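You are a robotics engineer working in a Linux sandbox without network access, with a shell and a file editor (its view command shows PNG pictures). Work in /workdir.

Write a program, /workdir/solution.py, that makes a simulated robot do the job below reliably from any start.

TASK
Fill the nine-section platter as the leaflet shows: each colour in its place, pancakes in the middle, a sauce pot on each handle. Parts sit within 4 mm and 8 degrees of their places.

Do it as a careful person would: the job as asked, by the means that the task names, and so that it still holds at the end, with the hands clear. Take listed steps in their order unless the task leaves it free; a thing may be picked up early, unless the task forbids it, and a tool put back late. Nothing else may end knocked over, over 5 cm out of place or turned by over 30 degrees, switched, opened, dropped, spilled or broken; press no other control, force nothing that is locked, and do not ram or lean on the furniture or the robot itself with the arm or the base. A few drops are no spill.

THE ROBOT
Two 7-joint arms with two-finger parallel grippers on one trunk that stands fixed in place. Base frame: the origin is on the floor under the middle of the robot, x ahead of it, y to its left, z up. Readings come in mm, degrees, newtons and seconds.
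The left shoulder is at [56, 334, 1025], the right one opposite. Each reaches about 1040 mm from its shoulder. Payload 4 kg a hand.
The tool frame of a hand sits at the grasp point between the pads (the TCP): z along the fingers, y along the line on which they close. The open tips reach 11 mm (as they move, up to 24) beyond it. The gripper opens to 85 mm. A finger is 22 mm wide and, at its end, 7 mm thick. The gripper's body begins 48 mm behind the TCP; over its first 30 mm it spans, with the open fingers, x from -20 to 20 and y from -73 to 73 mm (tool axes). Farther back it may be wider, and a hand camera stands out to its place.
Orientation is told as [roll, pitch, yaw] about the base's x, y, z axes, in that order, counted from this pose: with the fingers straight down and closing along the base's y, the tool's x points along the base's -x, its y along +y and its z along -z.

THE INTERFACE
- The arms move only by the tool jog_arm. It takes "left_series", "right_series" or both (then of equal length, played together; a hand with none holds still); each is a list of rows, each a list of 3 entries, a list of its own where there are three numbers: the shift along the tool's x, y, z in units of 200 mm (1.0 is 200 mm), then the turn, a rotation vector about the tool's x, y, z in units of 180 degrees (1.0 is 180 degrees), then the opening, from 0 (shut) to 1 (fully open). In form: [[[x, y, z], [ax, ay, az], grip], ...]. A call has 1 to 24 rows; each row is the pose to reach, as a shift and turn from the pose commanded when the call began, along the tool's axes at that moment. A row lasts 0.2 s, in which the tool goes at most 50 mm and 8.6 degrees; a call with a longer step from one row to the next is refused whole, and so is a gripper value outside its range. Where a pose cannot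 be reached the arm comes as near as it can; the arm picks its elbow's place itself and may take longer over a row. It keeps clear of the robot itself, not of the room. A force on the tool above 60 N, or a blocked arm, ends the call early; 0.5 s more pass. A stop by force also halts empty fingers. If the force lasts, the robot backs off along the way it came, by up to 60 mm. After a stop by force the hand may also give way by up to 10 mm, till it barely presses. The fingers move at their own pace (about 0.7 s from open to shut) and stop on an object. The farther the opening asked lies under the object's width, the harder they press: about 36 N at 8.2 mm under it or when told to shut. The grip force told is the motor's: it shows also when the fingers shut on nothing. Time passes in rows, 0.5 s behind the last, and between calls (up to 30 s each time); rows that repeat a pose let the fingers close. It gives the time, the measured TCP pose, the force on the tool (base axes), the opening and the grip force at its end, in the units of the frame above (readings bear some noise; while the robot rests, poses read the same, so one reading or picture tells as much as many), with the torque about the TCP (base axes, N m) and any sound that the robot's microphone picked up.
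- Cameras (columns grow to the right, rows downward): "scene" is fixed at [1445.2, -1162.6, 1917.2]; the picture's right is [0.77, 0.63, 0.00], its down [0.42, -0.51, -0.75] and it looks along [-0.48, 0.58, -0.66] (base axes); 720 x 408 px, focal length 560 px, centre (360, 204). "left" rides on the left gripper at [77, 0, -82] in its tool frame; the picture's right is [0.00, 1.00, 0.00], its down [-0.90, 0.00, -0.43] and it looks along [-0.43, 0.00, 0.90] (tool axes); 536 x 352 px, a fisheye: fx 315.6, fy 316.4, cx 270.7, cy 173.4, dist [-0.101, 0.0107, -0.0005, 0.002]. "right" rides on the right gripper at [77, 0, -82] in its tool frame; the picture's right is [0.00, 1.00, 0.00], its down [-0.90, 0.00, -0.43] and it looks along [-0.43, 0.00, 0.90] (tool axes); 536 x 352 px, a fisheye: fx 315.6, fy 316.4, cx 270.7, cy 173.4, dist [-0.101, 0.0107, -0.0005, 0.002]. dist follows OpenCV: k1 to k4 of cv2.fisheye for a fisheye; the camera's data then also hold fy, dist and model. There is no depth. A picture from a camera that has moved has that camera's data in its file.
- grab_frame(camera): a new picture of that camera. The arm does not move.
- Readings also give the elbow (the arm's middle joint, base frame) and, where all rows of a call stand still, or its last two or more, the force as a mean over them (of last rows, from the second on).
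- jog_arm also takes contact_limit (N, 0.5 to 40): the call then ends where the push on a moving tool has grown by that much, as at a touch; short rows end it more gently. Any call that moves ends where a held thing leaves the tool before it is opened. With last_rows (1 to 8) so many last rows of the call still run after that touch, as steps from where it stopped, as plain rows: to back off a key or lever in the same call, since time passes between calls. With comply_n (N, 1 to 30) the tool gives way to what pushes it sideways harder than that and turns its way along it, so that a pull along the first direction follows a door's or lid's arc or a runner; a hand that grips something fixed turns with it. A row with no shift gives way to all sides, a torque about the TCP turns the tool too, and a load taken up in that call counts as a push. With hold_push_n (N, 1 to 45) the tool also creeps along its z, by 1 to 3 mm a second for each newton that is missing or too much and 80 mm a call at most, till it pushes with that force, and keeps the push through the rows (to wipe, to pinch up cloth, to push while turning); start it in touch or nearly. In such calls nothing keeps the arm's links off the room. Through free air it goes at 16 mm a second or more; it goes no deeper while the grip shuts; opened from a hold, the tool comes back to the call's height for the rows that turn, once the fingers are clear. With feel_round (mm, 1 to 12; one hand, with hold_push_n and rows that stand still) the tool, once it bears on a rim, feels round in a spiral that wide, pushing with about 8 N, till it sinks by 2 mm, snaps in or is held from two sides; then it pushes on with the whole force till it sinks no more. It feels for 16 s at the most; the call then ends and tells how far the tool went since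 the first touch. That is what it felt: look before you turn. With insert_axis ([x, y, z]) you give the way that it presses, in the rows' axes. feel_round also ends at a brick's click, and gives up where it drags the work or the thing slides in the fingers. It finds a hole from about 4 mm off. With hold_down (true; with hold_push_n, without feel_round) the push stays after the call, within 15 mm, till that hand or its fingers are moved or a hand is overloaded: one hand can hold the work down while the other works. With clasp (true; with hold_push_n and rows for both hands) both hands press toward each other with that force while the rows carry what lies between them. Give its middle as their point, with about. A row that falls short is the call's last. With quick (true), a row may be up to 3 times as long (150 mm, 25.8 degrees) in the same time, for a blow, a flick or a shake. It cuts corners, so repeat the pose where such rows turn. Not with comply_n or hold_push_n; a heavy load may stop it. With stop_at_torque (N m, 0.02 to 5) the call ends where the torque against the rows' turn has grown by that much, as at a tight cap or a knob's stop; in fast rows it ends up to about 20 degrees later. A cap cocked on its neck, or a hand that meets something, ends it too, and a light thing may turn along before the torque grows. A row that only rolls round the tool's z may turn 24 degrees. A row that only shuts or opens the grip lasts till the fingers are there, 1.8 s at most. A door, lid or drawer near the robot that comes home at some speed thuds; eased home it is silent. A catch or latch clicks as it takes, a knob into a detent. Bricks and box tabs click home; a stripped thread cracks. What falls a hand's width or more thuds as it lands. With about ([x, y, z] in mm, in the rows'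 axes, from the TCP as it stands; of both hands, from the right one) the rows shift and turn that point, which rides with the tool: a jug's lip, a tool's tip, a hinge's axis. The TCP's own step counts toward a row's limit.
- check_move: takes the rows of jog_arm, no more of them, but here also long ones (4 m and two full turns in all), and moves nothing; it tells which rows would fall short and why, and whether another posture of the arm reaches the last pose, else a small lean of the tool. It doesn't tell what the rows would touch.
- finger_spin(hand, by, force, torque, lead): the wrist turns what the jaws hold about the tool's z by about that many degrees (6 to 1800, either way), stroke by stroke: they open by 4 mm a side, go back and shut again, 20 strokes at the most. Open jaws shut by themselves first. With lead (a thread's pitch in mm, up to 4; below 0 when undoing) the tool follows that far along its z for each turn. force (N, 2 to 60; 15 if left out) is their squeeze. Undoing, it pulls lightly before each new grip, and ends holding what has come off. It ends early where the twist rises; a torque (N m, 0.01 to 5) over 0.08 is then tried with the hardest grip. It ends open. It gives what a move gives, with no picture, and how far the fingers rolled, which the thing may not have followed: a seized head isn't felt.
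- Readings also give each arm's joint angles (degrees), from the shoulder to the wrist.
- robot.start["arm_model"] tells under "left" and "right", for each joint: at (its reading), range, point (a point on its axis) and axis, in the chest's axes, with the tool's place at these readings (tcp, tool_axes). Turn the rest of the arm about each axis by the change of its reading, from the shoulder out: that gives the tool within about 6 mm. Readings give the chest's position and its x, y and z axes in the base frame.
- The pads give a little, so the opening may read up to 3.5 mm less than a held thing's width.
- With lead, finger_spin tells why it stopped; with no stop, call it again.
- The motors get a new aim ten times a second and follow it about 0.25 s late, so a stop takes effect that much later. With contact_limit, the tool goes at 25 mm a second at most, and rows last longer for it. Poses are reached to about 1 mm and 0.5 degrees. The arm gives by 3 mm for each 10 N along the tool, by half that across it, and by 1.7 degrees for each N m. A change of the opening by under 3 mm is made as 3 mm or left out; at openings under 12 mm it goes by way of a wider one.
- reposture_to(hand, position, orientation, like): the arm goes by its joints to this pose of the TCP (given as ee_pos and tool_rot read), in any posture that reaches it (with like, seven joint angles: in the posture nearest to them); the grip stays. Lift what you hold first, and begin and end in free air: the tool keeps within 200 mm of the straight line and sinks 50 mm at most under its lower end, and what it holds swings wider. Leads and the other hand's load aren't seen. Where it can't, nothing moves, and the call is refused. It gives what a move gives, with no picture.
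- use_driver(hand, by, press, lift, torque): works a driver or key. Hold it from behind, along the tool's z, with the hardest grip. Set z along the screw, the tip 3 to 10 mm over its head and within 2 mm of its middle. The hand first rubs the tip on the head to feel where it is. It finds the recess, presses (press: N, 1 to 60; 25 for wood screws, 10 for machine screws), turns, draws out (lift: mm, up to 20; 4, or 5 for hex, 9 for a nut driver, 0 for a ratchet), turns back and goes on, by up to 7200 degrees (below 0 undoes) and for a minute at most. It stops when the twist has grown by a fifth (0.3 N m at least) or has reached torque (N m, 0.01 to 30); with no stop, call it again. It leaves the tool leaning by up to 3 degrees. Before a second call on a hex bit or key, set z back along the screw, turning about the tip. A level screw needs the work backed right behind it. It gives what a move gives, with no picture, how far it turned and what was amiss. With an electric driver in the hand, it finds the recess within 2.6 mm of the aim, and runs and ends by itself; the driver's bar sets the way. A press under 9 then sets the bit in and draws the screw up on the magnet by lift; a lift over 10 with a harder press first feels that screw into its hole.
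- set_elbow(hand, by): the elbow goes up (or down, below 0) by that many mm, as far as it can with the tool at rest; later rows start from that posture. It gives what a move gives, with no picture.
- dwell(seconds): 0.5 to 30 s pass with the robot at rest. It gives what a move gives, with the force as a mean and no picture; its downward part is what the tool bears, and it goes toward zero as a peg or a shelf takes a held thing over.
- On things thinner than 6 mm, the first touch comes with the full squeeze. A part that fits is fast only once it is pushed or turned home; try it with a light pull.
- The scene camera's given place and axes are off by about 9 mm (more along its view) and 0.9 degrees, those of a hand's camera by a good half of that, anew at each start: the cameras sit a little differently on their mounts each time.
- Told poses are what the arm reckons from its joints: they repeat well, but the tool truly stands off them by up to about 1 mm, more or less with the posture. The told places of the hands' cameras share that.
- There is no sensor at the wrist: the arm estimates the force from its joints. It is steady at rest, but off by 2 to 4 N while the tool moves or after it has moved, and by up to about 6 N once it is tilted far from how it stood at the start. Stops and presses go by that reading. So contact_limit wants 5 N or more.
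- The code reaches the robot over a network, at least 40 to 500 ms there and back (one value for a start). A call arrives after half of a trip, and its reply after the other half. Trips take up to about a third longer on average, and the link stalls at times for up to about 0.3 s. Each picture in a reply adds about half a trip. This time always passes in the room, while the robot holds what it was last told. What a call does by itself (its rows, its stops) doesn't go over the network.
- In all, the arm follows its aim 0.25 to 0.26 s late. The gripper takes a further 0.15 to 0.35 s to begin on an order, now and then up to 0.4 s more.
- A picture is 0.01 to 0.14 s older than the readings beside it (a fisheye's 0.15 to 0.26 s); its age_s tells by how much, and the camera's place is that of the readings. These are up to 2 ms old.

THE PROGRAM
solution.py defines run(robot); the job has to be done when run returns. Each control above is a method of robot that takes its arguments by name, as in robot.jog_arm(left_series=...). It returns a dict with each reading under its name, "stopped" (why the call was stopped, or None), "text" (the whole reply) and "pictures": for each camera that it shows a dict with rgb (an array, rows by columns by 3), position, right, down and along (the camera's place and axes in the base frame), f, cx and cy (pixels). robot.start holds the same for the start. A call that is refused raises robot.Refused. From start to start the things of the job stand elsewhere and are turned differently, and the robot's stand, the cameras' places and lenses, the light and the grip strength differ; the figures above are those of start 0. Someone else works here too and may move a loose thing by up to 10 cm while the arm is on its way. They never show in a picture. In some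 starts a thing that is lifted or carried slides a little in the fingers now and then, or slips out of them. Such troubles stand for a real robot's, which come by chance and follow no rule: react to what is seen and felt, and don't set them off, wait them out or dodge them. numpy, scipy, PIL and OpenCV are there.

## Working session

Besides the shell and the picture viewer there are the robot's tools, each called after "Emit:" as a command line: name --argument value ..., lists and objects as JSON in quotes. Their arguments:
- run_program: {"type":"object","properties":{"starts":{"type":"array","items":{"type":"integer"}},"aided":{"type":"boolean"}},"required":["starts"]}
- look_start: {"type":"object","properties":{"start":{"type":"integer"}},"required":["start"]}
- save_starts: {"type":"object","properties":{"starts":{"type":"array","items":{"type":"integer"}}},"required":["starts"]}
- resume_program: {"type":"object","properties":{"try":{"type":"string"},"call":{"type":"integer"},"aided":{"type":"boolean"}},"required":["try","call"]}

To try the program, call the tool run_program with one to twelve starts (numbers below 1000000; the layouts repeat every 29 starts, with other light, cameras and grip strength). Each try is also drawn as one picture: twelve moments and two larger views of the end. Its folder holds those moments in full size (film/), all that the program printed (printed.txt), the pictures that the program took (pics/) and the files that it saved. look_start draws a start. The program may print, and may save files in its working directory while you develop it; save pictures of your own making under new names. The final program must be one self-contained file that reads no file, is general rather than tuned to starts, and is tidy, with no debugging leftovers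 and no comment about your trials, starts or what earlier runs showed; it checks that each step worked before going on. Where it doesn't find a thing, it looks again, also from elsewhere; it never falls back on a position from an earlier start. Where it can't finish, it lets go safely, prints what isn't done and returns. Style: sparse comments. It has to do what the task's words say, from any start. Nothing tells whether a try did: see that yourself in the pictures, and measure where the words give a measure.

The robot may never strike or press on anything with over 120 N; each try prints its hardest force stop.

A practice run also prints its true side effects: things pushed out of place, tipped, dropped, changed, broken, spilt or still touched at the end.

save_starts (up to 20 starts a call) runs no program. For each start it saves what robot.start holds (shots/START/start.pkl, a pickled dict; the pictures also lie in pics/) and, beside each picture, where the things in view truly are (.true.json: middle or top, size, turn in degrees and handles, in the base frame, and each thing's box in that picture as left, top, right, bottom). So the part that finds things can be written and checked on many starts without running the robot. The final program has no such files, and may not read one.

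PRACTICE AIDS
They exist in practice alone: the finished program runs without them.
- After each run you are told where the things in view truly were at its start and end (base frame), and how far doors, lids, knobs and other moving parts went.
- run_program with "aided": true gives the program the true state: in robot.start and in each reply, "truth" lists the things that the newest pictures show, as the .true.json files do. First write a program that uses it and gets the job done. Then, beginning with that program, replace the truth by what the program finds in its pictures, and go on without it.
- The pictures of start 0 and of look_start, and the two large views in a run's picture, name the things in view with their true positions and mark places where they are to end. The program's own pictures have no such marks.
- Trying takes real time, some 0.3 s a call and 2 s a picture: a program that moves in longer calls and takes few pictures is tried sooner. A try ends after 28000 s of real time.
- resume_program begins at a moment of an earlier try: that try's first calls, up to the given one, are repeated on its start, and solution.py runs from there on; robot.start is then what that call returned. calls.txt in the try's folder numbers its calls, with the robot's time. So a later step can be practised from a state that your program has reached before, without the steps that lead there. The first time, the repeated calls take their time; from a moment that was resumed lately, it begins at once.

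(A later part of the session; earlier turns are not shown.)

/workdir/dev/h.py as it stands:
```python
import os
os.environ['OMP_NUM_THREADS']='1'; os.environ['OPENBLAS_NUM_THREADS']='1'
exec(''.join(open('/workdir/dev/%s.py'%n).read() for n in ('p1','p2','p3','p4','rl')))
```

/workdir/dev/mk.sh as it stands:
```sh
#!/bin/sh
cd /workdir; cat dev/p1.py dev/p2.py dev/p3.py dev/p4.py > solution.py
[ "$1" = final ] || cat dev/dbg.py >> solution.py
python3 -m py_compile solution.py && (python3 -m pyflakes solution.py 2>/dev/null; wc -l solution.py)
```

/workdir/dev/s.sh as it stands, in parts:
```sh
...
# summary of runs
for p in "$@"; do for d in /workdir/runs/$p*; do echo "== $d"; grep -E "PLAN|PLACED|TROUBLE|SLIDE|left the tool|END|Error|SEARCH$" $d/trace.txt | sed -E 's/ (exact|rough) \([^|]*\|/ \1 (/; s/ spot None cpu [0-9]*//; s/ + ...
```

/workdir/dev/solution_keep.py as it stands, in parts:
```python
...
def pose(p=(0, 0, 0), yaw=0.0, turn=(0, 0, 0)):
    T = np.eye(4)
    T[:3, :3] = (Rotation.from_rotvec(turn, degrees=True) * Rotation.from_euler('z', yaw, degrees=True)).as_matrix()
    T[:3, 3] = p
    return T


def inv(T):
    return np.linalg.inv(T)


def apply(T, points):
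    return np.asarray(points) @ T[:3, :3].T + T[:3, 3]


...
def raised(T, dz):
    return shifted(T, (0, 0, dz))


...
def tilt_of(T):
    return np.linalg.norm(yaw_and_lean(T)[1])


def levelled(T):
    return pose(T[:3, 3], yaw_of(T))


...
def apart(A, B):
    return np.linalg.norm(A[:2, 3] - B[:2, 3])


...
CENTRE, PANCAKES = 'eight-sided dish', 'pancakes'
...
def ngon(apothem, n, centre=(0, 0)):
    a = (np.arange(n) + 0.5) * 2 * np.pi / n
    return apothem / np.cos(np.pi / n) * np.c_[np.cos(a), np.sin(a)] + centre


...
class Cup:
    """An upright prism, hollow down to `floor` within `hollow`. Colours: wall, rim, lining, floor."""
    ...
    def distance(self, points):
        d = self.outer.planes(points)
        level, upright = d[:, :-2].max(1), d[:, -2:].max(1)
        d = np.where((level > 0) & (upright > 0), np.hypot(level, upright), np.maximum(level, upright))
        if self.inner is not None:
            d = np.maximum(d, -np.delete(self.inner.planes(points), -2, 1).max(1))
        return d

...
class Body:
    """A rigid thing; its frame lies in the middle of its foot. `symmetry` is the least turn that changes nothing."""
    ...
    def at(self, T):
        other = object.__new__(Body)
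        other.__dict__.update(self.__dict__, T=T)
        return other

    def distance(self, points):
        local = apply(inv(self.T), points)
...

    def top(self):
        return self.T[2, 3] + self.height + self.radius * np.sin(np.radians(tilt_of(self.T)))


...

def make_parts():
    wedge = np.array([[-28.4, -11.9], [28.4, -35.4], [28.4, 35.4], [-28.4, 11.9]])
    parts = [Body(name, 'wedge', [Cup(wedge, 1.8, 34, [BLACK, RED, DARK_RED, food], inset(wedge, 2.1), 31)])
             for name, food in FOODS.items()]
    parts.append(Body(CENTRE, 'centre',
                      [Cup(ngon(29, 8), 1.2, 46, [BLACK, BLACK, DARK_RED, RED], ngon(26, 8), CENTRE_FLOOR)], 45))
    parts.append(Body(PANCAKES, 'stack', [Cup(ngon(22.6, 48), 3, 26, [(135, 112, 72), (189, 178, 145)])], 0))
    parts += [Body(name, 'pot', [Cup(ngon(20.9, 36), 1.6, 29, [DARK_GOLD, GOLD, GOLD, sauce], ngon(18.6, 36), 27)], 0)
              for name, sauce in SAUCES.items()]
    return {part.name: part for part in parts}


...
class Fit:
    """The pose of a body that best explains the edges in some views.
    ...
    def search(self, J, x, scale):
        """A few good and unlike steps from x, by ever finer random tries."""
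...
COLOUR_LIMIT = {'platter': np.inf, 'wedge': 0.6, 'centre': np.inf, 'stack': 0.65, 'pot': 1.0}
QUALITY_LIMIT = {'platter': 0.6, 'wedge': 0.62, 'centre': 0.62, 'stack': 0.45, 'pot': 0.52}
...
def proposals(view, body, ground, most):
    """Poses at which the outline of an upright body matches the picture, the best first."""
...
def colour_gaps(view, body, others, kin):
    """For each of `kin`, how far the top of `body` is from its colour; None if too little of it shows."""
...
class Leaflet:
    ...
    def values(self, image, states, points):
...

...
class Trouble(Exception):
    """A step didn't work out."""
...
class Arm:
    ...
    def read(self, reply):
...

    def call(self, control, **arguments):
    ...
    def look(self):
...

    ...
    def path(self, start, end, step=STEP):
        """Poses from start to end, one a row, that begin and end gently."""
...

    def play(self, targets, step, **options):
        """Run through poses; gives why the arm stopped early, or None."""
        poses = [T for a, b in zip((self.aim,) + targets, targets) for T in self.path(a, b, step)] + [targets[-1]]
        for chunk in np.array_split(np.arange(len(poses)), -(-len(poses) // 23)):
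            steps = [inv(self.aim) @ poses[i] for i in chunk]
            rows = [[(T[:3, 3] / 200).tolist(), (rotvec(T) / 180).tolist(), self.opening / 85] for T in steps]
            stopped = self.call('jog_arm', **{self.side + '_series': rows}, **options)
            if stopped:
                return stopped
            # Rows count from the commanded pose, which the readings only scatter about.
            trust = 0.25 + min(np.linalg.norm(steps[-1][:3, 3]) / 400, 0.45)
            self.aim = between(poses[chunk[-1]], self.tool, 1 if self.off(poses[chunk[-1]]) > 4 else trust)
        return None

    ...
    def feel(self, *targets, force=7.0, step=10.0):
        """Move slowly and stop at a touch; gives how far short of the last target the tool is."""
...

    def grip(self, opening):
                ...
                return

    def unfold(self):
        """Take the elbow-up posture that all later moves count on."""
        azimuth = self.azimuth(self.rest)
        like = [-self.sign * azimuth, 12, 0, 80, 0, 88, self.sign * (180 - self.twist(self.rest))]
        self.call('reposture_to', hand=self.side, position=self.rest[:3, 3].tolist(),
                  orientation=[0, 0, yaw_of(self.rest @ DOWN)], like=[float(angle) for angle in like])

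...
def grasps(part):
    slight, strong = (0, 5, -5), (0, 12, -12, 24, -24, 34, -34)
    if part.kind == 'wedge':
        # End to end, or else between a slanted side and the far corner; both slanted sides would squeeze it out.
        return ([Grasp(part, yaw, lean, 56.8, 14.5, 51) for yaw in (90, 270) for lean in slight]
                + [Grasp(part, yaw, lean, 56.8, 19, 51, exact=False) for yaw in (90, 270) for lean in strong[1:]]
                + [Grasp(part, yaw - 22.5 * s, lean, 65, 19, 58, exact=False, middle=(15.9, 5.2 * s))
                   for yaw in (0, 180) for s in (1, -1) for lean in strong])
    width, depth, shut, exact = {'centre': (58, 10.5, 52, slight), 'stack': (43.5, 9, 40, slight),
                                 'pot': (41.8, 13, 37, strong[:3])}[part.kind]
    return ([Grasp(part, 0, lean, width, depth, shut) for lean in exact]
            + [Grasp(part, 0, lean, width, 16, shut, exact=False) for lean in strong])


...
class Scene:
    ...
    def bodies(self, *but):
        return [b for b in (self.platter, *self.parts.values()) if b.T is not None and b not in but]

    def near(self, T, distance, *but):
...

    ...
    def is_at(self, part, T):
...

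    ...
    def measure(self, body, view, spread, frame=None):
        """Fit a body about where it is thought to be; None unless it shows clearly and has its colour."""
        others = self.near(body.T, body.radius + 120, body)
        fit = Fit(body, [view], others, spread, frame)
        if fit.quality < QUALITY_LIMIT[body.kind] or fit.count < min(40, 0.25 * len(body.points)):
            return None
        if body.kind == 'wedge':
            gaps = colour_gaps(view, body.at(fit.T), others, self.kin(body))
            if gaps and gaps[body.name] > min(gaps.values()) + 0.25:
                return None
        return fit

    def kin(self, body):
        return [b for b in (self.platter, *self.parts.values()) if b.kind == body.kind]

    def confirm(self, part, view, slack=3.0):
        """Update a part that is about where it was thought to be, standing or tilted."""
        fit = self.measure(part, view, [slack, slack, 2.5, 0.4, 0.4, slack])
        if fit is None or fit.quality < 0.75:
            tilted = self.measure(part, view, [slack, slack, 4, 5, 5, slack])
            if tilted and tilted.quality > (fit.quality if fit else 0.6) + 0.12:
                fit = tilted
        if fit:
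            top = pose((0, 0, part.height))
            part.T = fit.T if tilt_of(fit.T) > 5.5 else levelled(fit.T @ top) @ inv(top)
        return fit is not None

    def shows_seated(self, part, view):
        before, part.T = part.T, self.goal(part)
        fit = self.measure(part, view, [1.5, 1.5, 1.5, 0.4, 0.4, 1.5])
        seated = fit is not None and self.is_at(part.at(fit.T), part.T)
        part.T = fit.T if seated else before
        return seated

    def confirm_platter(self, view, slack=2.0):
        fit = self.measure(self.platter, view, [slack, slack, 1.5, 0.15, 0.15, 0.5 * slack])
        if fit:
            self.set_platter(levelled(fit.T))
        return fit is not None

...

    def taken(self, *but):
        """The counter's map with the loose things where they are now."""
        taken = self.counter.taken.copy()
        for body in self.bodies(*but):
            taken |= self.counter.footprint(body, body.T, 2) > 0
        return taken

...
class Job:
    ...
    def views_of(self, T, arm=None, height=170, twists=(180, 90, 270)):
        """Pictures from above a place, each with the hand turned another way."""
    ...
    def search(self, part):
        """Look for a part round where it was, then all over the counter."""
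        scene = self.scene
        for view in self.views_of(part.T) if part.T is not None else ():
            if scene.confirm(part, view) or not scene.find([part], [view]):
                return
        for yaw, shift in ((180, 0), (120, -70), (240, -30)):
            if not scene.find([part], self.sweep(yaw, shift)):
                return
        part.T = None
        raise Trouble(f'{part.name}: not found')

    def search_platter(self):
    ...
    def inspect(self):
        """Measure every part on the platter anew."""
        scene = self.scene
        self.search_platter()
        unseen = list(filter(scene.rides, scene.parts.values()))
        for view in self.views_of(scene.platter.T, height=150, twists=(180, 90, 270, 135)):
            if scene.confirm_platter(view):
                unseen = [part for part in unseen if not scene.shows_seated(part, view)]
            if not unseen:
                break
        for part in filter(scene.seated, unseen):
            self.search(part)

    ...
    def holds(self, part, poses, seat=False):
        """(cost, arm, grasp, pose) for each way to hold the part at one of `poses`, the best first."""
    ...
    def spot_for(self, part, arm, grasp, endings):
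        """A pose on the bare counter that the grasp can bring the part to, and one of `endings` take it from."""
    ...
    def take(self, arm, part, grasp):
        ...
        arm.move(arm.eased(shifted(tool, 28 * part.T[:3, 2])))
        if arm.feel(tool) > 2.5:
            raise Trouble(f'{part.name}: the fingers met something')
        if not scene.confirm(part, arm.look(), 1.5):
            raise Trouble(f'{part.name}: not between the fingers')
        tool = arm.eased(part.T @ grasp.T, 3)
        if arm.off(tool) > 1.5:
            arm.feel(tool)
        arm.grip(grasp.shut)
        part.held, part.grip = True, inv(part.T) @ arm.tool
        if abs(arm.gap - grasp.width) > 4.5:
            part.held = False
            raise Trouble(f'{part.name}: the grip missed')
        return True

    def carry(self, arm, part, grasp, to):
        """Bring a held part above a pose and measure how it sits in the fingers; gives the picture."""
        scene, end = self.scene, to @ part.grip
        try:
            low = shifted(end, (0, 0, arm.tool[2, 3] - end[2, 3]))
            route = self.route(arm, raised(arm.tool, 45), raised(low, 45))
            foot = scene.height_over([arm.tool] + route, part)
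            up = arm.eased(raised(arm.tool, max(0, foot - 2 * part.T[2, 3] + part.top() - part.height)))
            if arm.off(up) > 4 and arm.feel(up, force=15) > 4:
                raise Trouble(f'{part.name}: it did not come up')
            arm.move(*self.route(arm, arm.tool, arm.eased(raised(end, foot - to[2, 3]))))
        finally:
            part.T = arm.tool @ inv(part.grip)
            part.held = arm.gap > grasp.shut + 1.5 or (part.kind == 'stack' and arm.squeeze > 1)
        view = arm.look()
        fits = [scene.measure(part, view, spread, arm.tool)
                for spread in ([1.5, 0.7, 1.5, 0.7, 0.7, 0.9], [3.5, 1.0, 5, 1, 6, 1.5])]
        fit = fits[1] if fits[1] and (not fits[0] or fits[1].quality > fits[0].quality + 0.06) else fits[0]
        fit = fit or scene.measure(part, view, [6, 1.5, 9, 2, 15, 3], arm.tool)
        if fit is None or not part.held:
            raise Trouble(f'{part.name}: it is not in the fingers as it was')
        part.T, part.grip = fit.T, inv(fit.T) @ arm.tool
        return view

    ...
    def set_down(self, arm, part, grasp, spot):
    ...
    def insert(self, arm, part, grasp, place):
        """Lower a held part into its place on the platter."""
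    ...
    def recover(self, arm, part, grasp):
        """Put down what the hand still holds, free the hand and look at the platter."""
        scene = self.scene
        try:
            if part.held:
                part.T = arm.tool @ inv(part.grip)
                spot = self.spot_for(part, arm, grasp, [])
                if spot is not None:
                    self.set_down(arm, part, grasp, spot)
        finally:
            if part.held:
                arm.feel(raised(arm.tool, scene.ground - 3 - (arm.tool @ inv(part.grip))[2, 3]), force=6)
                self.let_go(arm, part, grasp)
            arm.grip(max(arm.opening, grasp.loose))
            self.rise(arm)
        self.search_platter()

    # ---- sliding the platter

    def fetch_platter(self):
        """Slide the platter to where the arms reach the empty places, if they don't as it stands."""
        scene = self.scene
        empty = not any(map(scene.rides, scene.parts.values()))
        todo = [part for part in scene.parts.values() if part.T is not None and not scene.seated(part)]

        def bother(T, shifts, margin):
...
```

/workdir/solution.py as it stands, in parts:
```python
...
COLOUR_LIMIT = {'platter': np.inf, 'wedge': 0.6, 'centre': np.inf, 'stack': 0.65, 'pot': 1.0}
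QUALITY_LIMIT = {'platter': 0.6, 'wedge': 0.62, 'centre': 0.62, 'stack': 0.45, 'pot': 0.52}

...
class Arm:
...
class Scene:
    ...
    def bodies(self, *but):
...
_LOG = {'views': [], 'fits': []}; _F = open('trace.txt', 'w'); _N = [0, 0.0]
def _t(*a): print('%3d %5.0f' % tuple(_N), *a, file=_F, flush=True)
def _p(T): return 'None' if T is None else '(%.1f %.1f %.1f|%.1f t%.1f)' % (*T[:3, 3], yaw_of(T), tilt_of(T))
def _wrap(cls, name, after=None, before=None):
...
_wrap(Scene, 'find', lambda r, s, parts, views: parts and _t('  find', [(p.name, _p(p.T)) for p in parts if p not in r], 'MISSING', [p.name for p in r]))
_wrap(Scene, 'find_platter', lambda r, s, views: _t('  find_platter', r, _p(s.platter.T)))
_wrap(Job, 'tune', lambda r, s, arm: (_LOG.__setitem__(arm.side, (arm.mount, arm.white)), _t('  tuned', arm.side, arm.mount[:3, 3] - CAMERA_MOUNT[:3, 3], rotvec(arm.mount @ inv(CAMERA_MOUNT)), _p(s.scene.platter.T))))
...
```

View /workdir/v/a.png

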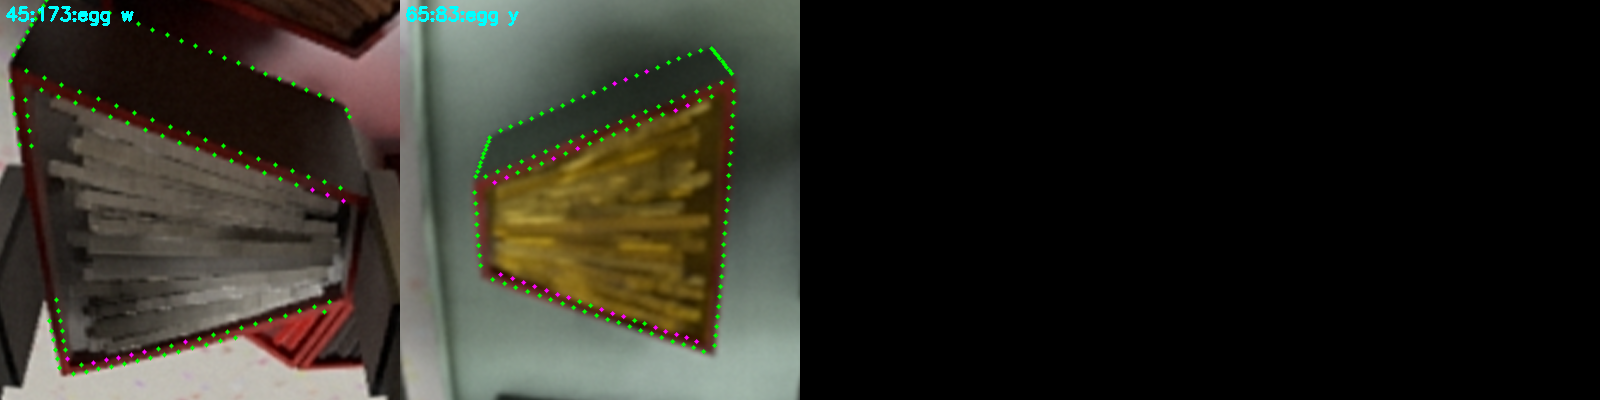

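```bash
cd /workdir && cat > dev/ed.py <<'E'
def sub(f,a,b):
    f='/workdir/dev/'+f+'.py'; s=open(f).read(); assert s.count(a)==1,(f,a,s.count(a)); open(f,'w').write(s.replace(a,b))
def cut(f,a,b,new):
    f='/workdir/dev/'+f+'.py'; s=open(f).read(); assert s.count(a)==1,(f,a,s.count(a)); i=s.index(a); j=s.index(b,i+len(a)); open(f,'w').write(s[:i]+new+s[j:])
E
python3 - <<'E'
import sys; sys.path.insert(0,'/workdir/dev')
from ed import *
sub('p1','''def make_parts():''','''def make_stack(width=45.2):
    """The pancakes, which a grip squeezes to an oval."""
    return Body(PANCAKES, 'stack', [Cup(ngon(22.6, 48) * (1, width / 45.2), 3, 26, [(135, 112, 72), (189, 178, 145)])], 0)


def make_parts():''')
sub('p1','''    parts.append(Body(PANCAKES, 'stack', [Cup(ngon(22.6, 48), 3, 26, [(135, 112, 72), (189, 178, 145)])], 0))
''','''    parts.append(make_stack())
''')
sub('p3','''            if stopped:
                return stopped
''','''            if stopped:
                false_alarm = 'left the tool' in stopped and self.holds() and len(targets) == 1
                return self.play(targets, step, again - 1, **options) if false_alarm and again else stopped
''')
sub('p3','def play(self, targets, step, **options):','def play(self, targets, step, again=4, **options):')
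sub('p3','''    def unfold(self):''','''    def holds(self):
        return self.gap > self.opening + 2 or self.squeeze > 0.5

    def unfold(self):''')
sub('p3',"'stack': (43.5, 9, 40, slight)","'stack': (43.5, 9, 41, slight)")
sub('p4','''        return [b for b in (self.platter, *self.parts.values()) if b.T is not None and b not in but]
''','''        names = [b.name for b in but]
        return [b for b in (self.platter, *self.parts.values()) if b.T is not None and b.name not in names]
''')
cut('p4','''        """Fit a body about where it is thought to be; None unless''','''    def kin(''','''        """Fit a body about where it is thought to be; None unless it shows clearly."""
        fit = Fit(body, [view], self.near(body.T, body.radius + 120, body), spread, frame)
        return fit if fit.quality > QUALITY_LIMIT[body.kind] and fit.count >= min(40, 0.25 * len(body.points)) else None

    def has_colour(self, part, view, slack):
        gaps = colour_gaps(view, part, self.near(part.T, 120, part), self.kin(part))
        return gaps is not None and gaps[part.name] < min(min(gaps.values()) + slack, COLOUR_LIMIT[part.kind])

''')
cut('p4','''    def shows_seated(''','''    def confirm_platter''','''    def confirm_seated(self, part, view):
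        goal = self.goal(part)
        fit = self.measure(part.at(goal), view, [1.5, 1.5, 1.5, 0.4, 0.4, 1.5])
        seated = fit and self.is_at(part.at(fit.T), goal) and self.has_colour(part.at(fit.T), view, 0.2)
        if seated:
            part.T = fit.T
        return bool(seated)

''')
sub('p4','scene.shows_seated(','scene.confirm_seated(')
sub('p4','''        if fit:
            top = pose((0, 0, part.height))
            part.T = fit.T if tilt_of(fit.T) > 5.5 else levelled(fit.T @ top) @ inv(top)
        return''','''        if fit:
            part.settle(fit.T)
        return''')
sub('p1','''    def top(self):''','''    def settle(self, T):
        """Take a measured pose. A slight tilt is more likely an error than true."""
        top = pose((0, 0, self.height))
        self.T = T if tilt_of(T) > 5.5 else levelled(T @ top) @ inv(top)

    def top(self):''')
sub('p4','''    def taken(self, *but):''','''    def find_near(self, part, views):
        """Search views of one place for a part that may lie tilted or on top of others."""
        others = self.near(part.T, 200, part)

        def possible(T, sunk):
            points = apply(T, np.vstack([part.points, (0, 0, part.height / 2)]))
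            depths = [-np.percentile(b.at(b.T).distance(points), 3) for b in others]
            return max(depths + [self.ground - points[:, 2].min()]) < sunk

        rough = []
        for view, rise in itertools.product(views, (4, 16, 28, 40)):
            starts = [T for T in proposals(view, part, self.ground + rise, 14)
                      if apart(T, part.T) < 140 and self.has_colour(part.at(T), view, 0.15)]
            rough += [Fit(part.at(T), [view], others, [4, 4, 6, 11, 11, 6]) for T in starts[:2]]
        rough = sorted((fit for fit in rough if possible(fit.T, 9)), key=lambda fit: -fit.quality)
        starts = [fit.T for fit in rough[:7]] + [self.goal(part)] * int(apart(part.T, self.goal(part)) < 30)
        fits = [Fit(part.at(T), views, others, [2.5, 2.5, 4, 4, 4, 3]) for T in starts]
        fits = [fit for fit in fits if fit.count > 0.4 * len(part.points) and possible(fit.T, 3.5)]
        best = max(fits, key=lambda fit: fit.quality, default=None)
        if best is None or best.quality < QUALITY_LIMIT[part.kind] - 0.08:
            return False
        part.settle(best.T)
        return True

    def taken(self, *but):'''.replace('b.at(b.T)','b'))
cut('p4','''        for view in self.views_of(part.T) if part.T is not None else ():''','''        for yaw, shift in ((180, 0), (120, -70)''','''        for twists in ((180, 90, 270), (135, 225, 60)) if part.T is not None else ():
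            if scene.find_near(part, list(self.views_of(part.T, twists=twists))):
                return
''')
sub('p4','''        arm.grip(grasp.shut)
        part.held, part.grip = True, inv(part.T) @ arm.tool
        if abs(arm.gap - grasp.width) > 4.5:
            part.held = False
            raise Trouble(f'{part.name}: the grip missed')
        return True
''','''        arm.grip(grasp.shut)
        if part.kind == 'stack':
            arm.call('dwell', seconds=1.5)
        if abs(arm.gap - grasp.width) > 4.5 or not arm.holds():
            raise Trouble(f'{part.name}: the grip missed')
        part.held, part.grip = True, inv(part.T) @ arm.tool
        return True
''')
cut('p4','''        finally:
            part.T = arm.tool @ inv(part.grip)
            part.held''','''        part.T, part.grip = fit.T''','''        finally:
            part.T = arm.tool @ inv(part.grip)
        view, model = arm.look(), make_stack(arm.gap).at(part.T) if part.kind == 'stack' else part
        fits = [scene.measure(model, view, spread, arm.tool)
                for spread in ([1.5, 0.7, 1.5, 0.7, 0.7, 0.9], [3.5, 1.0, 5, 1, 6, 1.5])]
        fit = fits[1] if fits[1] and (not fits[0] or fits[1].quality > fits[0].quality + 0.06) else fits[0]
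        fit = fit or scene.measure(model, view, [6, 1.5, 9, 2, 15, 3], arm.tool)
        if fit is None or not (arm.holds() or fit.quality > 0.7):
            raise Trouble(f'{part.name}: it is not in the fingers as it was')
''')
cut('p4','''        """Put down what the hand still holds''','''    # ---- sliding the platter''','''        """Put down what the hand still holds, free the hand and look for what it lost."""
        scene, lost = self.scene, False
        try:
            if part.held and arm.holds():
                part.T = arm.tool @ inv(part.grip)
                spot = self.spot_for(part, arm, grasp, [])
                if spot is not None:
                    self.set_down(arm, part, grasp, spot)
        except Trouble as trouble:
            print(trouble)
        if part.held:
            if arm.holds():
                arm.feel(raised(arm.tool, scene.ground - 3 - (arm.tool @ inv(part.grip))[2, 3]), force=6)
            part.T, part.held, lost = arm.tool @ inv(part.grip), False, True
        self.rise(arm, max(arm.opening, grasp.loose))
        try:
            if apart(arm.tool, scene.platter.T) < 210:
                self.search_platter()
        finally:
            if lost:
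                self.search(part)

'''.replace('self.rise(arm, max(arm.opening, grasp.loose))','arm.grip(max(arm.opening, grasp.loose))\n        self.rise(arm)'))
E
cat > dev/u7.py <<'E'
exec(open('/workdir/dev/h.py').read())
for d in sorted(glob.glob('/workdir/runs/01[01]_*')):
    R=Run(os.path.basename(d)); seen=set(); out=[]
    for f in R.fits:
        if f['name']=='pancakes' and f['n'] not in seen:
            seen.add(f['n']); v=R.view(f['n'])
            if f['frame'] is not None:
                q=[Fit(make_stack(w).at(f['T0']),[v],R.others(f),f['spread'],f['frame']).quality for w in (45.2,v.gap+1,v.gap,v.gap-1)]
                out.append('H%d(%s)'%(f['n'],' '.join('%.2f'%x for x in q)))
            else: out.append('%s%.2f'%('c' if abs(f['T'][2,3]-886)<5 else 't' if f['T'][2,3]<860 else 'x',f['q']))
    print(d[-9:],*out)
E
python3 dev/u7.py
```

```text
_start145 t0.64 t0.82 t0.75 H200(0.43 0.67 0.79 0.78) c0.66 c0.67 c0.67 c0.62
0_start34 t0.67 t0.71 t0.67 t0.74 H309(0.53 0.76 0.81 0.81) c0.66 c0.71 c0.73
0_start42 t0.74 t0.78 t0.71 t0.73 t0.74 H241(0.56 0.65 0.65 0.76) c0.72 c0.65 c0.70
_start106 t0.80 t0.77 t0.71 H205(0.43 0.55 0.59 0.60) t0.76 t0.69 H223(0.53 0.68 0.68 0.61) c0.63 c0.62 c0.61
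_start141 t0.72 t0.70 t0.64 H217(0.28 0.38 0.43 0.53) t0.77 t0.09 t0.11 t0.05 t0.68 t0.70 H270(0.51 0.78 0.76 0.70) c0.65 c0.62 c0.84
1_start30 t0.71 t0.67 t0.76 H212(0.48 0.67 0.75 0.66) c0.60 c0.60 c0.65
1_start45 t0.69 t0.74 t0.79 H231(0.50 0.64 0.71 0.66) x0.42 x0.37 x0.47 x0.40 x0.36 x0.50 x0.29 x0.30 x0.42 x0.52 x0.32 x0.29 x0.52 x0.42 x0.35 x0.29 x0.54 x0.38 x0.50 x0.57 H330(0.24 0.17 0.16 0.21) x0.47 x0.52 H358(0.36 0.30 0.28 0.28) x0.44 x0.41 x0.49 c0.71 c0.57
1_start60 t0.66 t0.77 t0.71 H213(0.46 0.69 0.72 0.59) c0.62 c0.63 c0.54
1_start65 t0.84 t0.67 t0.86 H251(0.51 0.64 0.78 0.82) c0.66 c0.62 c0.62
1_start82 t0.77 t0.76 t0.77 H224(0.53 0.68 0.68 0.58) c0.63 c0.63 c0.62
1_start90 t0.75 t0.75 t0.77 t0.63 t0.56 H234(0.57 0.60 0.51 0.59) x0.25 t0.38 t0.59 H267(0.54 0.51 0.62 0.62) c0.74 c0.72 c0.52
```

```bash
cd /workdir && cat > dev/u7.py <<'E'
exec(open('/workdir/dev/h.py').read())
def ms(w,r=22.6,z0=3,h=26,c=[(135,112,72),(189,178,145)]): return Body(PANCAKES,'stack',[Cup(ngon(r,48)*(1,min(w/2/r,1)),z0,h,c)],0)
same=[(170,155,120)]
V={'now':{}, 'same':dict(c=same),'same r22.2':dict(c=same,r=22.2),'same r23':dict(c=same,r=23),'same z1':dict(c=same,z0=1),'same h25':dict(c=same,h=25),'r22':dict(r=22)}
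res={k:collections.defaultdict(list) for k in V}
for d in sorted(glob.glob('/workdir/runs/01[01]_*')):
    R=Run(os.path.basename(d)); seen=set()
    for f in R.fits:
        if f['name']=='pancakes' and f['n'] not in seen:
            seen.add(f['n']); v=R.view(f['n'])
            cl='x' if (f['T'][2,3]>900 and (f['frame'] is None or f['q']<0.37 and f['n']>300)) else 'H' if f['frame'] is not None else 'c' if abs(f['T'][2,3]-886)<5 else 't'
            if cl=='t' and f['q']<0.4: continue
            for k,kw in V.items():
                F=Fit(ms(v.gap-0.3 if f['frame'] is not None else 99,**kw).at(f['T0']),[v],R.others(f),f['spread'],f['frame'])
                res[k][cl].append((F.quality,F.T[2,3]))
for k in V:
    print('%-12s'%k,*['%s %s z%.1f±%.1f |'%(c,np.percentile(np.array(res[k][c])[:,0],[0,10,50,100]),np.median(np.array(res[k][c])[:,1]),np.std(np.array(res[k][c])[:,1])) for c in 'tHcx'])
E
python3 dev/u7.py
```

```text
now          t [0.56 0.65 0.73 0.86] z853.9±1.5 | H [0.44 0.54 0.7  0.82] z915.5±9.0 | c [0.52 0.6  0.63 0.84] z886.2±0.8 | x [0.19 0.29 0.42 0.57] z913.0±2.0 |
same         t [0.57 0.72 0.83 0.95] z854.1±1.6 | H [0.44 0.72 0.87 0.98] z915.4±9.0 | c [0.57 0.64 0.79 0.86] z886.1±0.7 | x [0.24 0.31 0.43 0.64] z913.6±2.1 |
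same r22.2   t [0.45 0.65 0.76 0.92] z854.4±1.5 | H [0.63 0.67 0.76 0.89] z915.6±9.1 | c [0.54 0.57 0.69 0.86] z886.5±0.8 | x [0.23 0.28 0.42 0.66] z913.2±2.1 |
same r23     t [0.36 0.63 0.82 0.95] z853.5±1.4 | H [0.47 0.58 0.9  0.99] z915.5±8.9 | c [0.52 0.67 0.84 0.94] z885.6±0.8 | x [0.25 0.32 0.42 0.65] z913.5±2.1 |
same z1      t [0.41 0.69 0.82 0.92] z853.8±1.4 | H [0.48 0.61 0.89 0.99] z915.5±8.9 | c [0.48 0.69 0.78 0.89] z886.0±0.8 | x [0.28 0.35 0.44 0.61] z913.3±2.0 |
same h25     t [0.6  0.69 0.8  0.94] z854.7±1.6 | H [0.58 0.61 0.74 0.87] z915.7±9.1 | c [0.56 0.63 0.77 0.85] z886.5±0.8 | x [0.29 0.31 0.46 0.63] z913.6±2.1 |
r22          t [0.48 0.64 0.73 0.9 ] z854.0±1.7 | H [0.4  0.44 0.58 0.73] z915.6±9.1 | c [0.47 0.48 0.63 0.79] z886.2±0.8 | x [0.17 0.28 0.38 0.67] z913.2±2.0 |
```

```bash
cd /workdir && python3 - <<'E'
import sys; sys.path.insert(0,'/workdir/dev')
from ed import *
sub('p1','''def make_stack(width=45.2):''','''def make_stack(width=45.5):''')
sub('p1','''[Cup(ngon(22.6, 48) * (1, width / 45.2), 3, 26, [(135, 112, 72), (189, 178, 145)])], 0)''','''[Cup(ngon(22.75, 48) * (1, width / 45.5), 3, 26, [(178, 164, 128)])], 0)''')
sub('p2',"'stack': 0.45, 'pot': 0.52}","'stack': 0.54, 'pot': 0.52}")
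sub('dbg',"_wrap(Scene, 'find_platter'","""_wrap(Scene, 'find_near', lambda r, s, part, views: _t('  find_near', part.name, r, _p(part.T)), lambda s, part, views: _LOG.setdefault('near', []).append(dict(name=part.name, T=part.T, ns=[v.n for v in views], ground=s.ground, places=s.places, others={b.name: b.T for b in s.bodies(part)})))
_wrap(Scene, 'find_platter'""")
E
cat > dev/inject.py <<'E'


# ======== practice only: let parts fall near the end of their way
import sys as _sys
_rng = np.random.default_rng(); _dropped = set(); _move = Arm.move
def _mv(self, *targets):
    fr = _sys._getframe(1)
    if fr.f_code.co_name == 'carry' and _sys._getframe(2).f_code.co_name == 'insert':
        part, grasp = fr.f_locals['part'], fr.f_locals['grasp']
        if part.name not in _dropped and np.linalg.norm(self.tool[:2, 3] - targets[-1][:2, 3]) > 150:
            _dropped.add(part.name)
            if _rng.random() < 0.6:
                poses = [T for a, b in zip((self.aim,) + targets, targets) for T in self.path(a, b, 6)]
                back = _rng.uniform(5, 120)
                k = max(i for i, T in enumerate(poses) if apart(T, targets[-1]) > back)
                _move(self, poses[k]); self.grip(grasp.width + 4); self.grip(grasp.shut)
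                _t('INJECTED', part.name, 'back %.0f' % back)
                raise Trouble('injected drop')
    return _move(self, *targets)
Arm.move = _mv
E
dev/mk.sh; cat dev/inject.py >> solution.py
```

```text
1682 solution.py
```

Emit:
run_program --starts '[60,30,82]'

```text
start 60: the program ran to its end; ended at 1848 s after 826 calls; force stops 0; side effects: none; picture: runs/014_start60/film.png
truly, at the start (base frame, mm): lacquer platter middle [648.0, -19.0, 861.0], turned 136.0 degrees; cucumber dish middle [739.0, -365.0, 871.0], turned 92.0 degrees; egg yolk dish middle [653.0, -365.0, 871.0], turned -89.0 degrees; beef dish middle [653.0, -270.0, 871.0], turned -90.0 degrees; egg white dish middle [739.0, 450.0, 871.0], turned 89.0 degrees; red pepper dish middle [739.0, -460.0, 871.0], turned -87.0 degrees; mushroom dish middle [653.0, -460.0, 871.0], turned -94.0 degrees; carrot dish middle [653.0, 450.0, 871.0], turned 93.0 degrees; red cabbage dish middle [739.0, -270.0, 871.0], turned -90.0 degrees; eight-sided dish middle [747.0, 255.0, 877.0], turned -90.0 degrees; pancake stack middle [748.0, 371.0, 867.0], turned -90.0 degrees; mustard pot middle [701.0, 315.0, 868.0], turned -90.0 degrees; soy sauce pot middle [648.0, 367.0, 868.0], turned -90.0 degrees; small cream tray middle [696.0, 355.0, 856.0], turned -90.0 degrees; small green tray middle [696.0, -365.0, 856.0], turned -90.0 degrees; canister lever middle [829.0, -113.0, 912.0], turned to 0.0 degrees (shut 0.0, open 45.0)
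truly, at the end (base frame, mm): lacquer platter middle [647.0, -20.0, 861.0], turned 135.0 degrees; cucumber dish middle [606.0, -61.0, 872.0], turned 136.0 degrees; egg yolk dish middle [648.0, -79.0, 872.0], turned -179.0 degrees; beef dish middle [689.0, -61.0, 872.0], turned -135.0 degrees; egg white dish middle [707.0, -20.0, 872.0], turned -90.0 degrees; red pepper dish middle [689.0, 22.0, 872.0], turned -45.0 degrees; mushroom dish middle [647.0, 40.0, 872.0], turned 0.0 degrees; carrot dish middle [605.0, 21.0, 872.0], turned 45.0 degrees; red cabbage dish middle [588.0, -20.0, 872.0], turned 90.0 degrees; eight-sided dish middle [648.0, -20.0, 878.0], turned -135.0 degrees; pancake stack middle [647.0, -19.0, 898.0], turned -120.0 degrees; mustard pot middle [734.0, -102.0, 877.0], turned -145.0 degrees; soy sauce pot middle [561.0, 65.0, 869.0], turned -124.0 degrees; small green tray middle [696.0, -365.0, 856.0], turned -90.0 degrees; small cream tray middle [696.0, 355.0, 856.0], turned -90.0 degrees; leaflet middle [696.0, -732.0, 983.0], turned -90.0 degrees
truly, parts that move: canister lever turns from 0 (shut) to 45 (open) degrees: 0 at the start, 0 to 0 on the way, 0 at the end; camping stove knob turns from 0 (shut) to 150 (open) degrees: 0 at the start, 0 to 0 on the way, 0 at the end; rice cooker cook button slides from 0 (shut) to 3 (open) mm: -0 at the start, -0 to -0 on the way, -0 at the end; rice cooker cancel button slides from 0 (shut) to 3 (open) mm: -0 at the start, -0 to -0 on the way, -0 at the end; kitchen scale tare button slides from 0 (shut) to 2 (open) mm: -0 at the start, -0 to -0 on the way, -0 at the end
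injected drop
red cabbage: the fingers met something
injected drop
injected drop
injected drop
injected drop
mushroom: the fingers met something
injected drop
injected drop
injected drop
injected drop
mustard: not between the fingers
Not in place: mustard

start 30: the program ran to its end; ended at 5236 s after 2670 calls; force stops 0; side effects: none; picture: runs/014_start30/film.png
truly, at the start (base frame, mm): lacquer platter middle [653.0, -5.0, 861.0], turned 109.0 degrees; cucumber dish middle [739.0, -365.0, 871.0], turned 92.0 degrees; egg yolk dish middle [653.0, -365.0, 871.0], turned -89.0 degrees; beef dish middle [653.0, -270.0, 871.0], turned -90.0 degrees; egg white dish middle [720.0, 451.0, 871.0], turned 89.0 degrees; red pepper dish middle [739.0, -460.0, 871.0], turned -87.0 degrees; mushroom dish middle [653.0, -460.0, 871.0], turned -94.0 degrees; carrot dish middle [634.0, 451.0, 871.0], turned 92.0 degrees; red cabbage dish middle [739.0, -270.0, 871.0], turned -90.0 degrees; eight-sided dish middle [697.0, 251.0, 877.0], turned -87.0 degrees; pancake stack middle [729.0, 372.0, 867.0], turned -90.0 degrees; mustard pot middle [682.0, 316.0, 868.0], turned -90.0 degrees; soy sauce pot middle [611.0, 305.0, 868.0], turned -36.0 degrees; small cream tray middle [677.0, 356.0, 856.0], turned -90.0 degrees
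truly, at the end (base frame, mm): lacquer platter middle [645.0, 100.0, 861.0], turned 113.0 degrees; cucumber dish middle [590.0, 77.0, 872.0], turned 113.0 degrees; egg yolk dish middle [707.0, 79.0, 872.0], turned 137.0 degrees; beef dish middle [667.0, 45.0, 872.0], turned -156.0 degrees; egg white dish middle [671.0, 151.0, 872.0], turned -172.0 degrees; red pepper dish middle [717.0, -85.0, 872.0], turned 69.0 degrees; mushroom dish middle [773.0, 57.0, 873.0], turned 10.0 degrees; carrot dish middle [620.0, 153.0, 872.0], turned 22.0 degrees; red cabbage dish middle [589.0, 121.0, 872.0], turned 69.0 degrees; eight-sided dish middle [488.0, 140.0, 873.0], turned 75.0 degrees; pancake stack middle [738.0, 403.0, 867.0], turned -94.0 degrees; mustard pot middle [692.0, -11.0, 870.0], turned -146.0 degrees; soy sauce pot middle [596.0, 212.0, 870.0], turned -91.0 degrees; small cream tray middle [685.0, 391.0, 856.0], turned -94.0 degrees; small green tray middle [696.0, -365.0, 856.0], turned -90.0 degrees; leaflet middle [696.0, -732.0, 983.0], turned -90.0 degrees
truly, parts that move: right island drawer slides from 0 (shut) to 359 (open) mm: 0 at the start, 0 to 0 on the way, 0 at the end; kitchen scale tare button slides from 0 (shut) to 2 (open) mm: -0 at the start, -0 to -0 on the way, -0 at the end; camping stove knob turns from 0 (shut) to 150 (open) degrees: 0 at the start, 0 to 0 on the way, 0 at the end; canister lever turns from 0 (shut) to 45 (open) degrees: 0 at the start, 0 to 0 on the way, 0 at the end; middle island drawer slides from 0 (shut) to 359 (open) mm: 0 at the start, 0 to 0 on the way, 0 at the end; left island drawer slides from 0 (shut) to 359 (open) mm: 0 at the start, 0 to 0 on the way, 0 at the end; rice cooker cook button slides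 from 0 (shut) to 3 (open) mm: -0 at the start, -0 to -0 on the way, -0 at the end; rice cooker cancel button slides from 0 (shut) to 3 (open) mm: -0 at the start, -0 to -0 on the way, -0 at the end
egg yolk: not found
injected drop
mushroom: not found
red pepper: not found
injected drop
injected drop
cucumber: the fingers met something
the platter is not where it was
egg white: the fingers met something
egg white: the fingers met something
egg white: the fingers met something
egg white: the fingers met something
egg white: the fingers met something
egg white: the fingers met something
egg yolk: not found
egg yolk: not found
egg yolk: not found
egg yolk: not found
egg yolk: not found
egg yolk: not found
egg yolk: not found
egg yolk: not found
mushroom: not found
mushroom: not found
mushroom: not found
mushroom: not found
mushroom: not found
mushroom: not found
mushroom: not found
mushroom: not found
red pepper: not found
red pepper: not found
red pepper: not found
red pepper: not found
red pepper: not found
red pepper: not found
red pepper: not found
red pepper: not found
injected drop
the right arm did not arrive: out of reach
the platter is not where it was
the left arm did not arrive: out of reach
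the left arm did not arrive: out of reach
eight-sided dish: it did not go in
eight-sided dish: it did not go in
eight-sided dish: it did not go in
eight-sided dish: it did not go in
eight-sided dish: it did not go in
Not in place: egg yolk, mushroom, red pepper, egg white, eight-sided dish, pancakes
The platter is not back where it stood.

start 82: the program ran to its end; ended at 2484 s after 1183 calls; force stops 0; side effects: none; picture: runs/014_start82/film.png
truly, at the start (base frame, mm): lacquer platter middle [649.0, 198.0, 861.0], turned 173.0 degrees; cucumber dish middle [739.0, -215.0, 871.0], turned 92.0 degrees; egg yolk dish middle [653.0, -215.0, 871.0], turned -89.0 degrees; beef dish middle [653.0, -120.0, 871.0], turned -90.0 degrees; egg white dish middle [717.0, 600.0, 871.0], turned 92.0 degrees; red pepper dish middle [739.0, -310.0, 871.0], turned -87.0 degrees; mushroom dish middle [653.0, -310.0, 871.0], turned -94.0 degrees; carrot dish middle [631.0, 597.0, 871.0], turned 95.0 degrees; red cabbage dish middle [739.0, -120.0, 871.0], turned -90.0 degrees; eight-sided dish middle [732.0, 405.0, 877.0], turned -88.0 degrees; pancake stack middle [729.0, 521.0, 867.0], turned -88.0 degrees; mustard pot middle [623.0, 477.0, 868.0], turned -163.0 degrees; soy sauce pot middle [623.0, 393.0, 868.0], turned 110.0 degrees; small green tray middle [696.0, -215.0, 856.0], turned -90.0 degrees; small cream tray middle [677.0, 503.0, 856.0], turned -88.0 degrees; middle island drawer middle [564.0, -50.0, 713.0], slid to 0.0 (shut 0.0, open 359.0)
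truly, at the end (base frame, mm): lacquer platter middle [551.0, 110.0, 861.0], turned 172.0 degrees; cucumber dish middle [542.0, 51.0, 872.0], turned 172.0 degrees; egg yolk dish middle [586.0, 63.0, 872.0], turned -143.0 degrees; beef dish middle [610.0, 101.0, 872.0], turned -98.0 degrees; egg white dish middle [599.0, 224.0, 878.0], turned -3.0 degrees; red pepper dish middle [564.0, 149.0, 872.0], turned -18.0 degrees; mushroom dish middle [514.0, 155.0, 872.0], turned 35.0 degrees; carrot dish middle [492.0, 117.0, 872.0], turned 82.0 degrees; red cabbage dish middle [503.0, 74.0, 872.0], turned 127.0 degrees; eight-sided dish middle [656.0, 188.0, 873.0], turned 105.0 degrees; pancake stack middle [729.0, 521.0, 867.0], turned -88.0 degrees; mustard pot middle [684.0, 141.0, 871.0], turned 163.0 degrees; soy sauce pot middle [430.0, 127.0, 870.0], turned -5.0 degrees; leaflet middle [696.0, -582.0, 983.0], turned -90.0 degrees; small cream tray middle [677.0, 503.0, 856.0], turned -88.0 degrees
truly, parts that move: middle island drawer slides from 0 (shut) to 359 (open) mm: 0 at the start, 0 to 0 on the way, 0 at the end; left island drawer slides from 0 (shut) to 359 (open) mm: 0 at the start, 0 to 0 on the way, 0 at the end; right island drawer slides from 0 (shut) to 359 (open) mm: 0 at the start, 0 to 0 on the way, 0 at the end; kitchen scale tare button slides from 0 (shut) to 2 (open) mm: -0 at the start, -0 to -0 on the way, -0 at the end; camping stove knob turns from 0 (shut) to 150 (open) degrees: 0 at the start, 0 to 0 on the way, 0 at the end; canister lever turns from 0 (shut) to 45 (open) degrees: 0 at the start, 0 to 0 on the way, 0 at the end; rice cooker cook button slides from 0 (shut) to 3 (open) mm: -0 at the start, -0 to -0 on the way, -0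 at the end; rice cooker cancel button slides from 0 (shut) to 3 (open) mm: -0 at the start, -0 to -0 on the way, -0 at the end
injected drop
injected drop
injected drop
egg white: the grip missed
egg white: the grip missed
egg white: the grip missed
egg white: the grip missed
egg white: the grip missed
egg white: the grip missed
egg white: the grip missed
egg white: the grip missed
eight-sided dish: it did not go in
red pepper: no way to take it to its place
red pepper: no way to take it to its place
red pepper: no way to take it to its place
red pepper: no way to take it to its place
red pepper: no way to take it to its place
red pepper: no way to take it to its place
red pepper: no way to take it to its place
eight-sided dish: it did not go in
eight-sided dish: it did not go in
eight-sided dish: it did not go in
eight-sided dish: it did not go in
eight-sided dish: it did not go in
eight-sided dish: it did not go in
eight-sided dish: it did not go in
eight-sided dish: it did not go in
injected drop
injected drop
mustard: not between the fingers
mustard: not between the fingers
mustard: not between the fingers
Not in place: egg white, eight-sided dish, pancakes, mustard
The platter is not back where it stood.
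```

```bash
cd /workdir; f(){ sed -E 's/ +/ /g; s/ j3.*stopped/ stopped/; s/ j3.*//' | cut -c1-${1:-150} | grep -v " look "; }; grep -nE "PLAN|PLACED|TROUBLE|INJ|find_near|left the|SLIDE" runs/014_start30/trace.txt | sed -E 's/^[0-9]*://; s/ (exact|rough) \([^|]*\|/ \1 (/; s/ spot None cpu [0-9]*//' | f 130 | head -48
```

```text
 35 86 SLIDE (653.4 -5.1 849.8|108.9 t0.0) ['(573.4 -5.1 849.8|108.9 t0.0)']
 45 117 PLAN beef right exact (-90.0 t0.0) from (652.3 -269.9 851.2|0.3 t0.1)
 63 153 PLACED beef [1.1 0.5 1.1] -0.2 True
 63 153 PLAN red cabbage right exact (90.0 t0.0) from (739.5 -270.4 853.4|0.4 t0.0)
 78 184 PLACED red cabba [ 1. -0.7 0.8] 0.0 True
 78 184 PLAN egg yolk right exact (-90.0 t0.0) from (652.9 -365.9 852.5|0.9 t0.0)
 88 204 INJECTED egg yolk back 17
 88 204 TROUBLE injected drop
101 227 find_near egg yolk False (552.4 -79.0 902.8|-109.0 t0.2)
109 245 find_near egg yolk False (552.4 -79.0 902.8|-109.0 t0.2)
161 343 TROUBLE egg yolk: not found
161 343 PLAN cucumber right exact (90.0 t0.0) from (739.7 -365.4 853.0|-178.0 t0.0)
174 374 INJECTED cucumber back 34
174 374 TROUBLE injected drop
186 395 find_near cucumber False (534.3 -56.1 903.7|-162.1 t0.1)
193 414 find_near cucumber False (534.3 -56.1 903.7|-162.1 t0.1)
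248 515 PLAN cucumber right rough (-22.5 t0.0) from (541.4 -58.5 852.7|-157.5 t0.0) spot (488.0 -148.0 849.8|120.0 t0.0) cpu 32
248 515 PLAN mushroom right exact (-90.0 t0.0) from (652.8 -462.7 851.8|-3.8 t0.0)
261 549 INJECTED mushroom back 105
261 549 TROUBLE injected drop
272 570 find_near mushroom False (613.4 -55.0 904.1|50.4 t0.1)
279 588 find_near mushroom False (613.4 -55.0 904.1|50.4 t0.1)
333 691 TROUBLE mushroom: not found
333 691 PLAN red pepper right exact (-90.0 t0.0) from (740.1 -462.2 849.7|3.6 t0.0)
347 726 INJECTED red pepper back 71
347 726 TROUBLE injected drop
358 747 find_near red pepper False (649.9 -53.0 903.5|16.8 t0.3)
365 765 find_near red pepper False (649.9 -53.0 903.5|16.8 t0.3)
419 868 TROUBLE red pepper: not found
419 868 PLAN carrot left exact (90.0 t0.0) from (634.1 451.1 853.0|-177.9 t0.1)
429 887 INJECTED carrot back 92
429 887 TROUBLE injected drop
445 924 find_near carrot True (583.5 138.8 852.0|111.9 t6.2)
445 924 PLAN carrot left exact (90.0 t5.0) from (583.5 138.8 852.0|111.9 t6.2)
460 952 PLACED carrot [ 1.3 -0.5 0.4] 0.0 True
460 952 PLAN egg white left exact (90.0 t0.0) from (720.1 451.3 854.7|179.1 t0.0)
471 975 INJECTED egg white back 36
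471 975 TROUBLE injected drop
485 1009 find_near egg white True (608.2 35.2 871.2|-83.7 t35.1)
485 1009 PLAN egg white left rough (-157.5 t0.0) from (608.2 35.2 871.2|-83.7 t35.1) spot (440.0 -100.0 849.8|0.0 t0.0) cpu 61
485 1009 PLAN cucumber right rough (-22.5 t0.0) from (541.5 -58.9 853.2|-157.6 t0.0) spot (488.0 -148.0 849.8|120.0 t0.0) cpu 62
498 1038 find_near cucumber True (538.0 -64.0 856.8|-160.0 t15.1)
514 1069 PLAN cucumber left rough (-22.5 t0.0) from (538.0 -64.0 856.8|-160.0 t15.1) spot (488.0 -148.0 849.8|30.0 t0.0) cpu 68
519 1082 TROUBLE cucumber: the fingers met something
526 1096 PLAN cucumber right rough (-22.5 t0.0) from (534.2 -68.6 859.1|-158.8 t15.1) spot (488.0 -148.0 849.8|120.0 t0.0) cpu 69
537 1117 find_near cucumber True (537.1 -78.4 869.4|-160.5 t17.3)
537 1117 PLAN cucumber right rough (22.5 t0.0) from (537.1 -78.4 869.4|-160.5 t17.3) spot (488.0 -148.0 849.8|60.0 t0.0) cpu 72
551 1148 PLAN cucumber right exact (90.0 t5.0) from (487.9 -147.4 849.8|60.1 t0.0)
```

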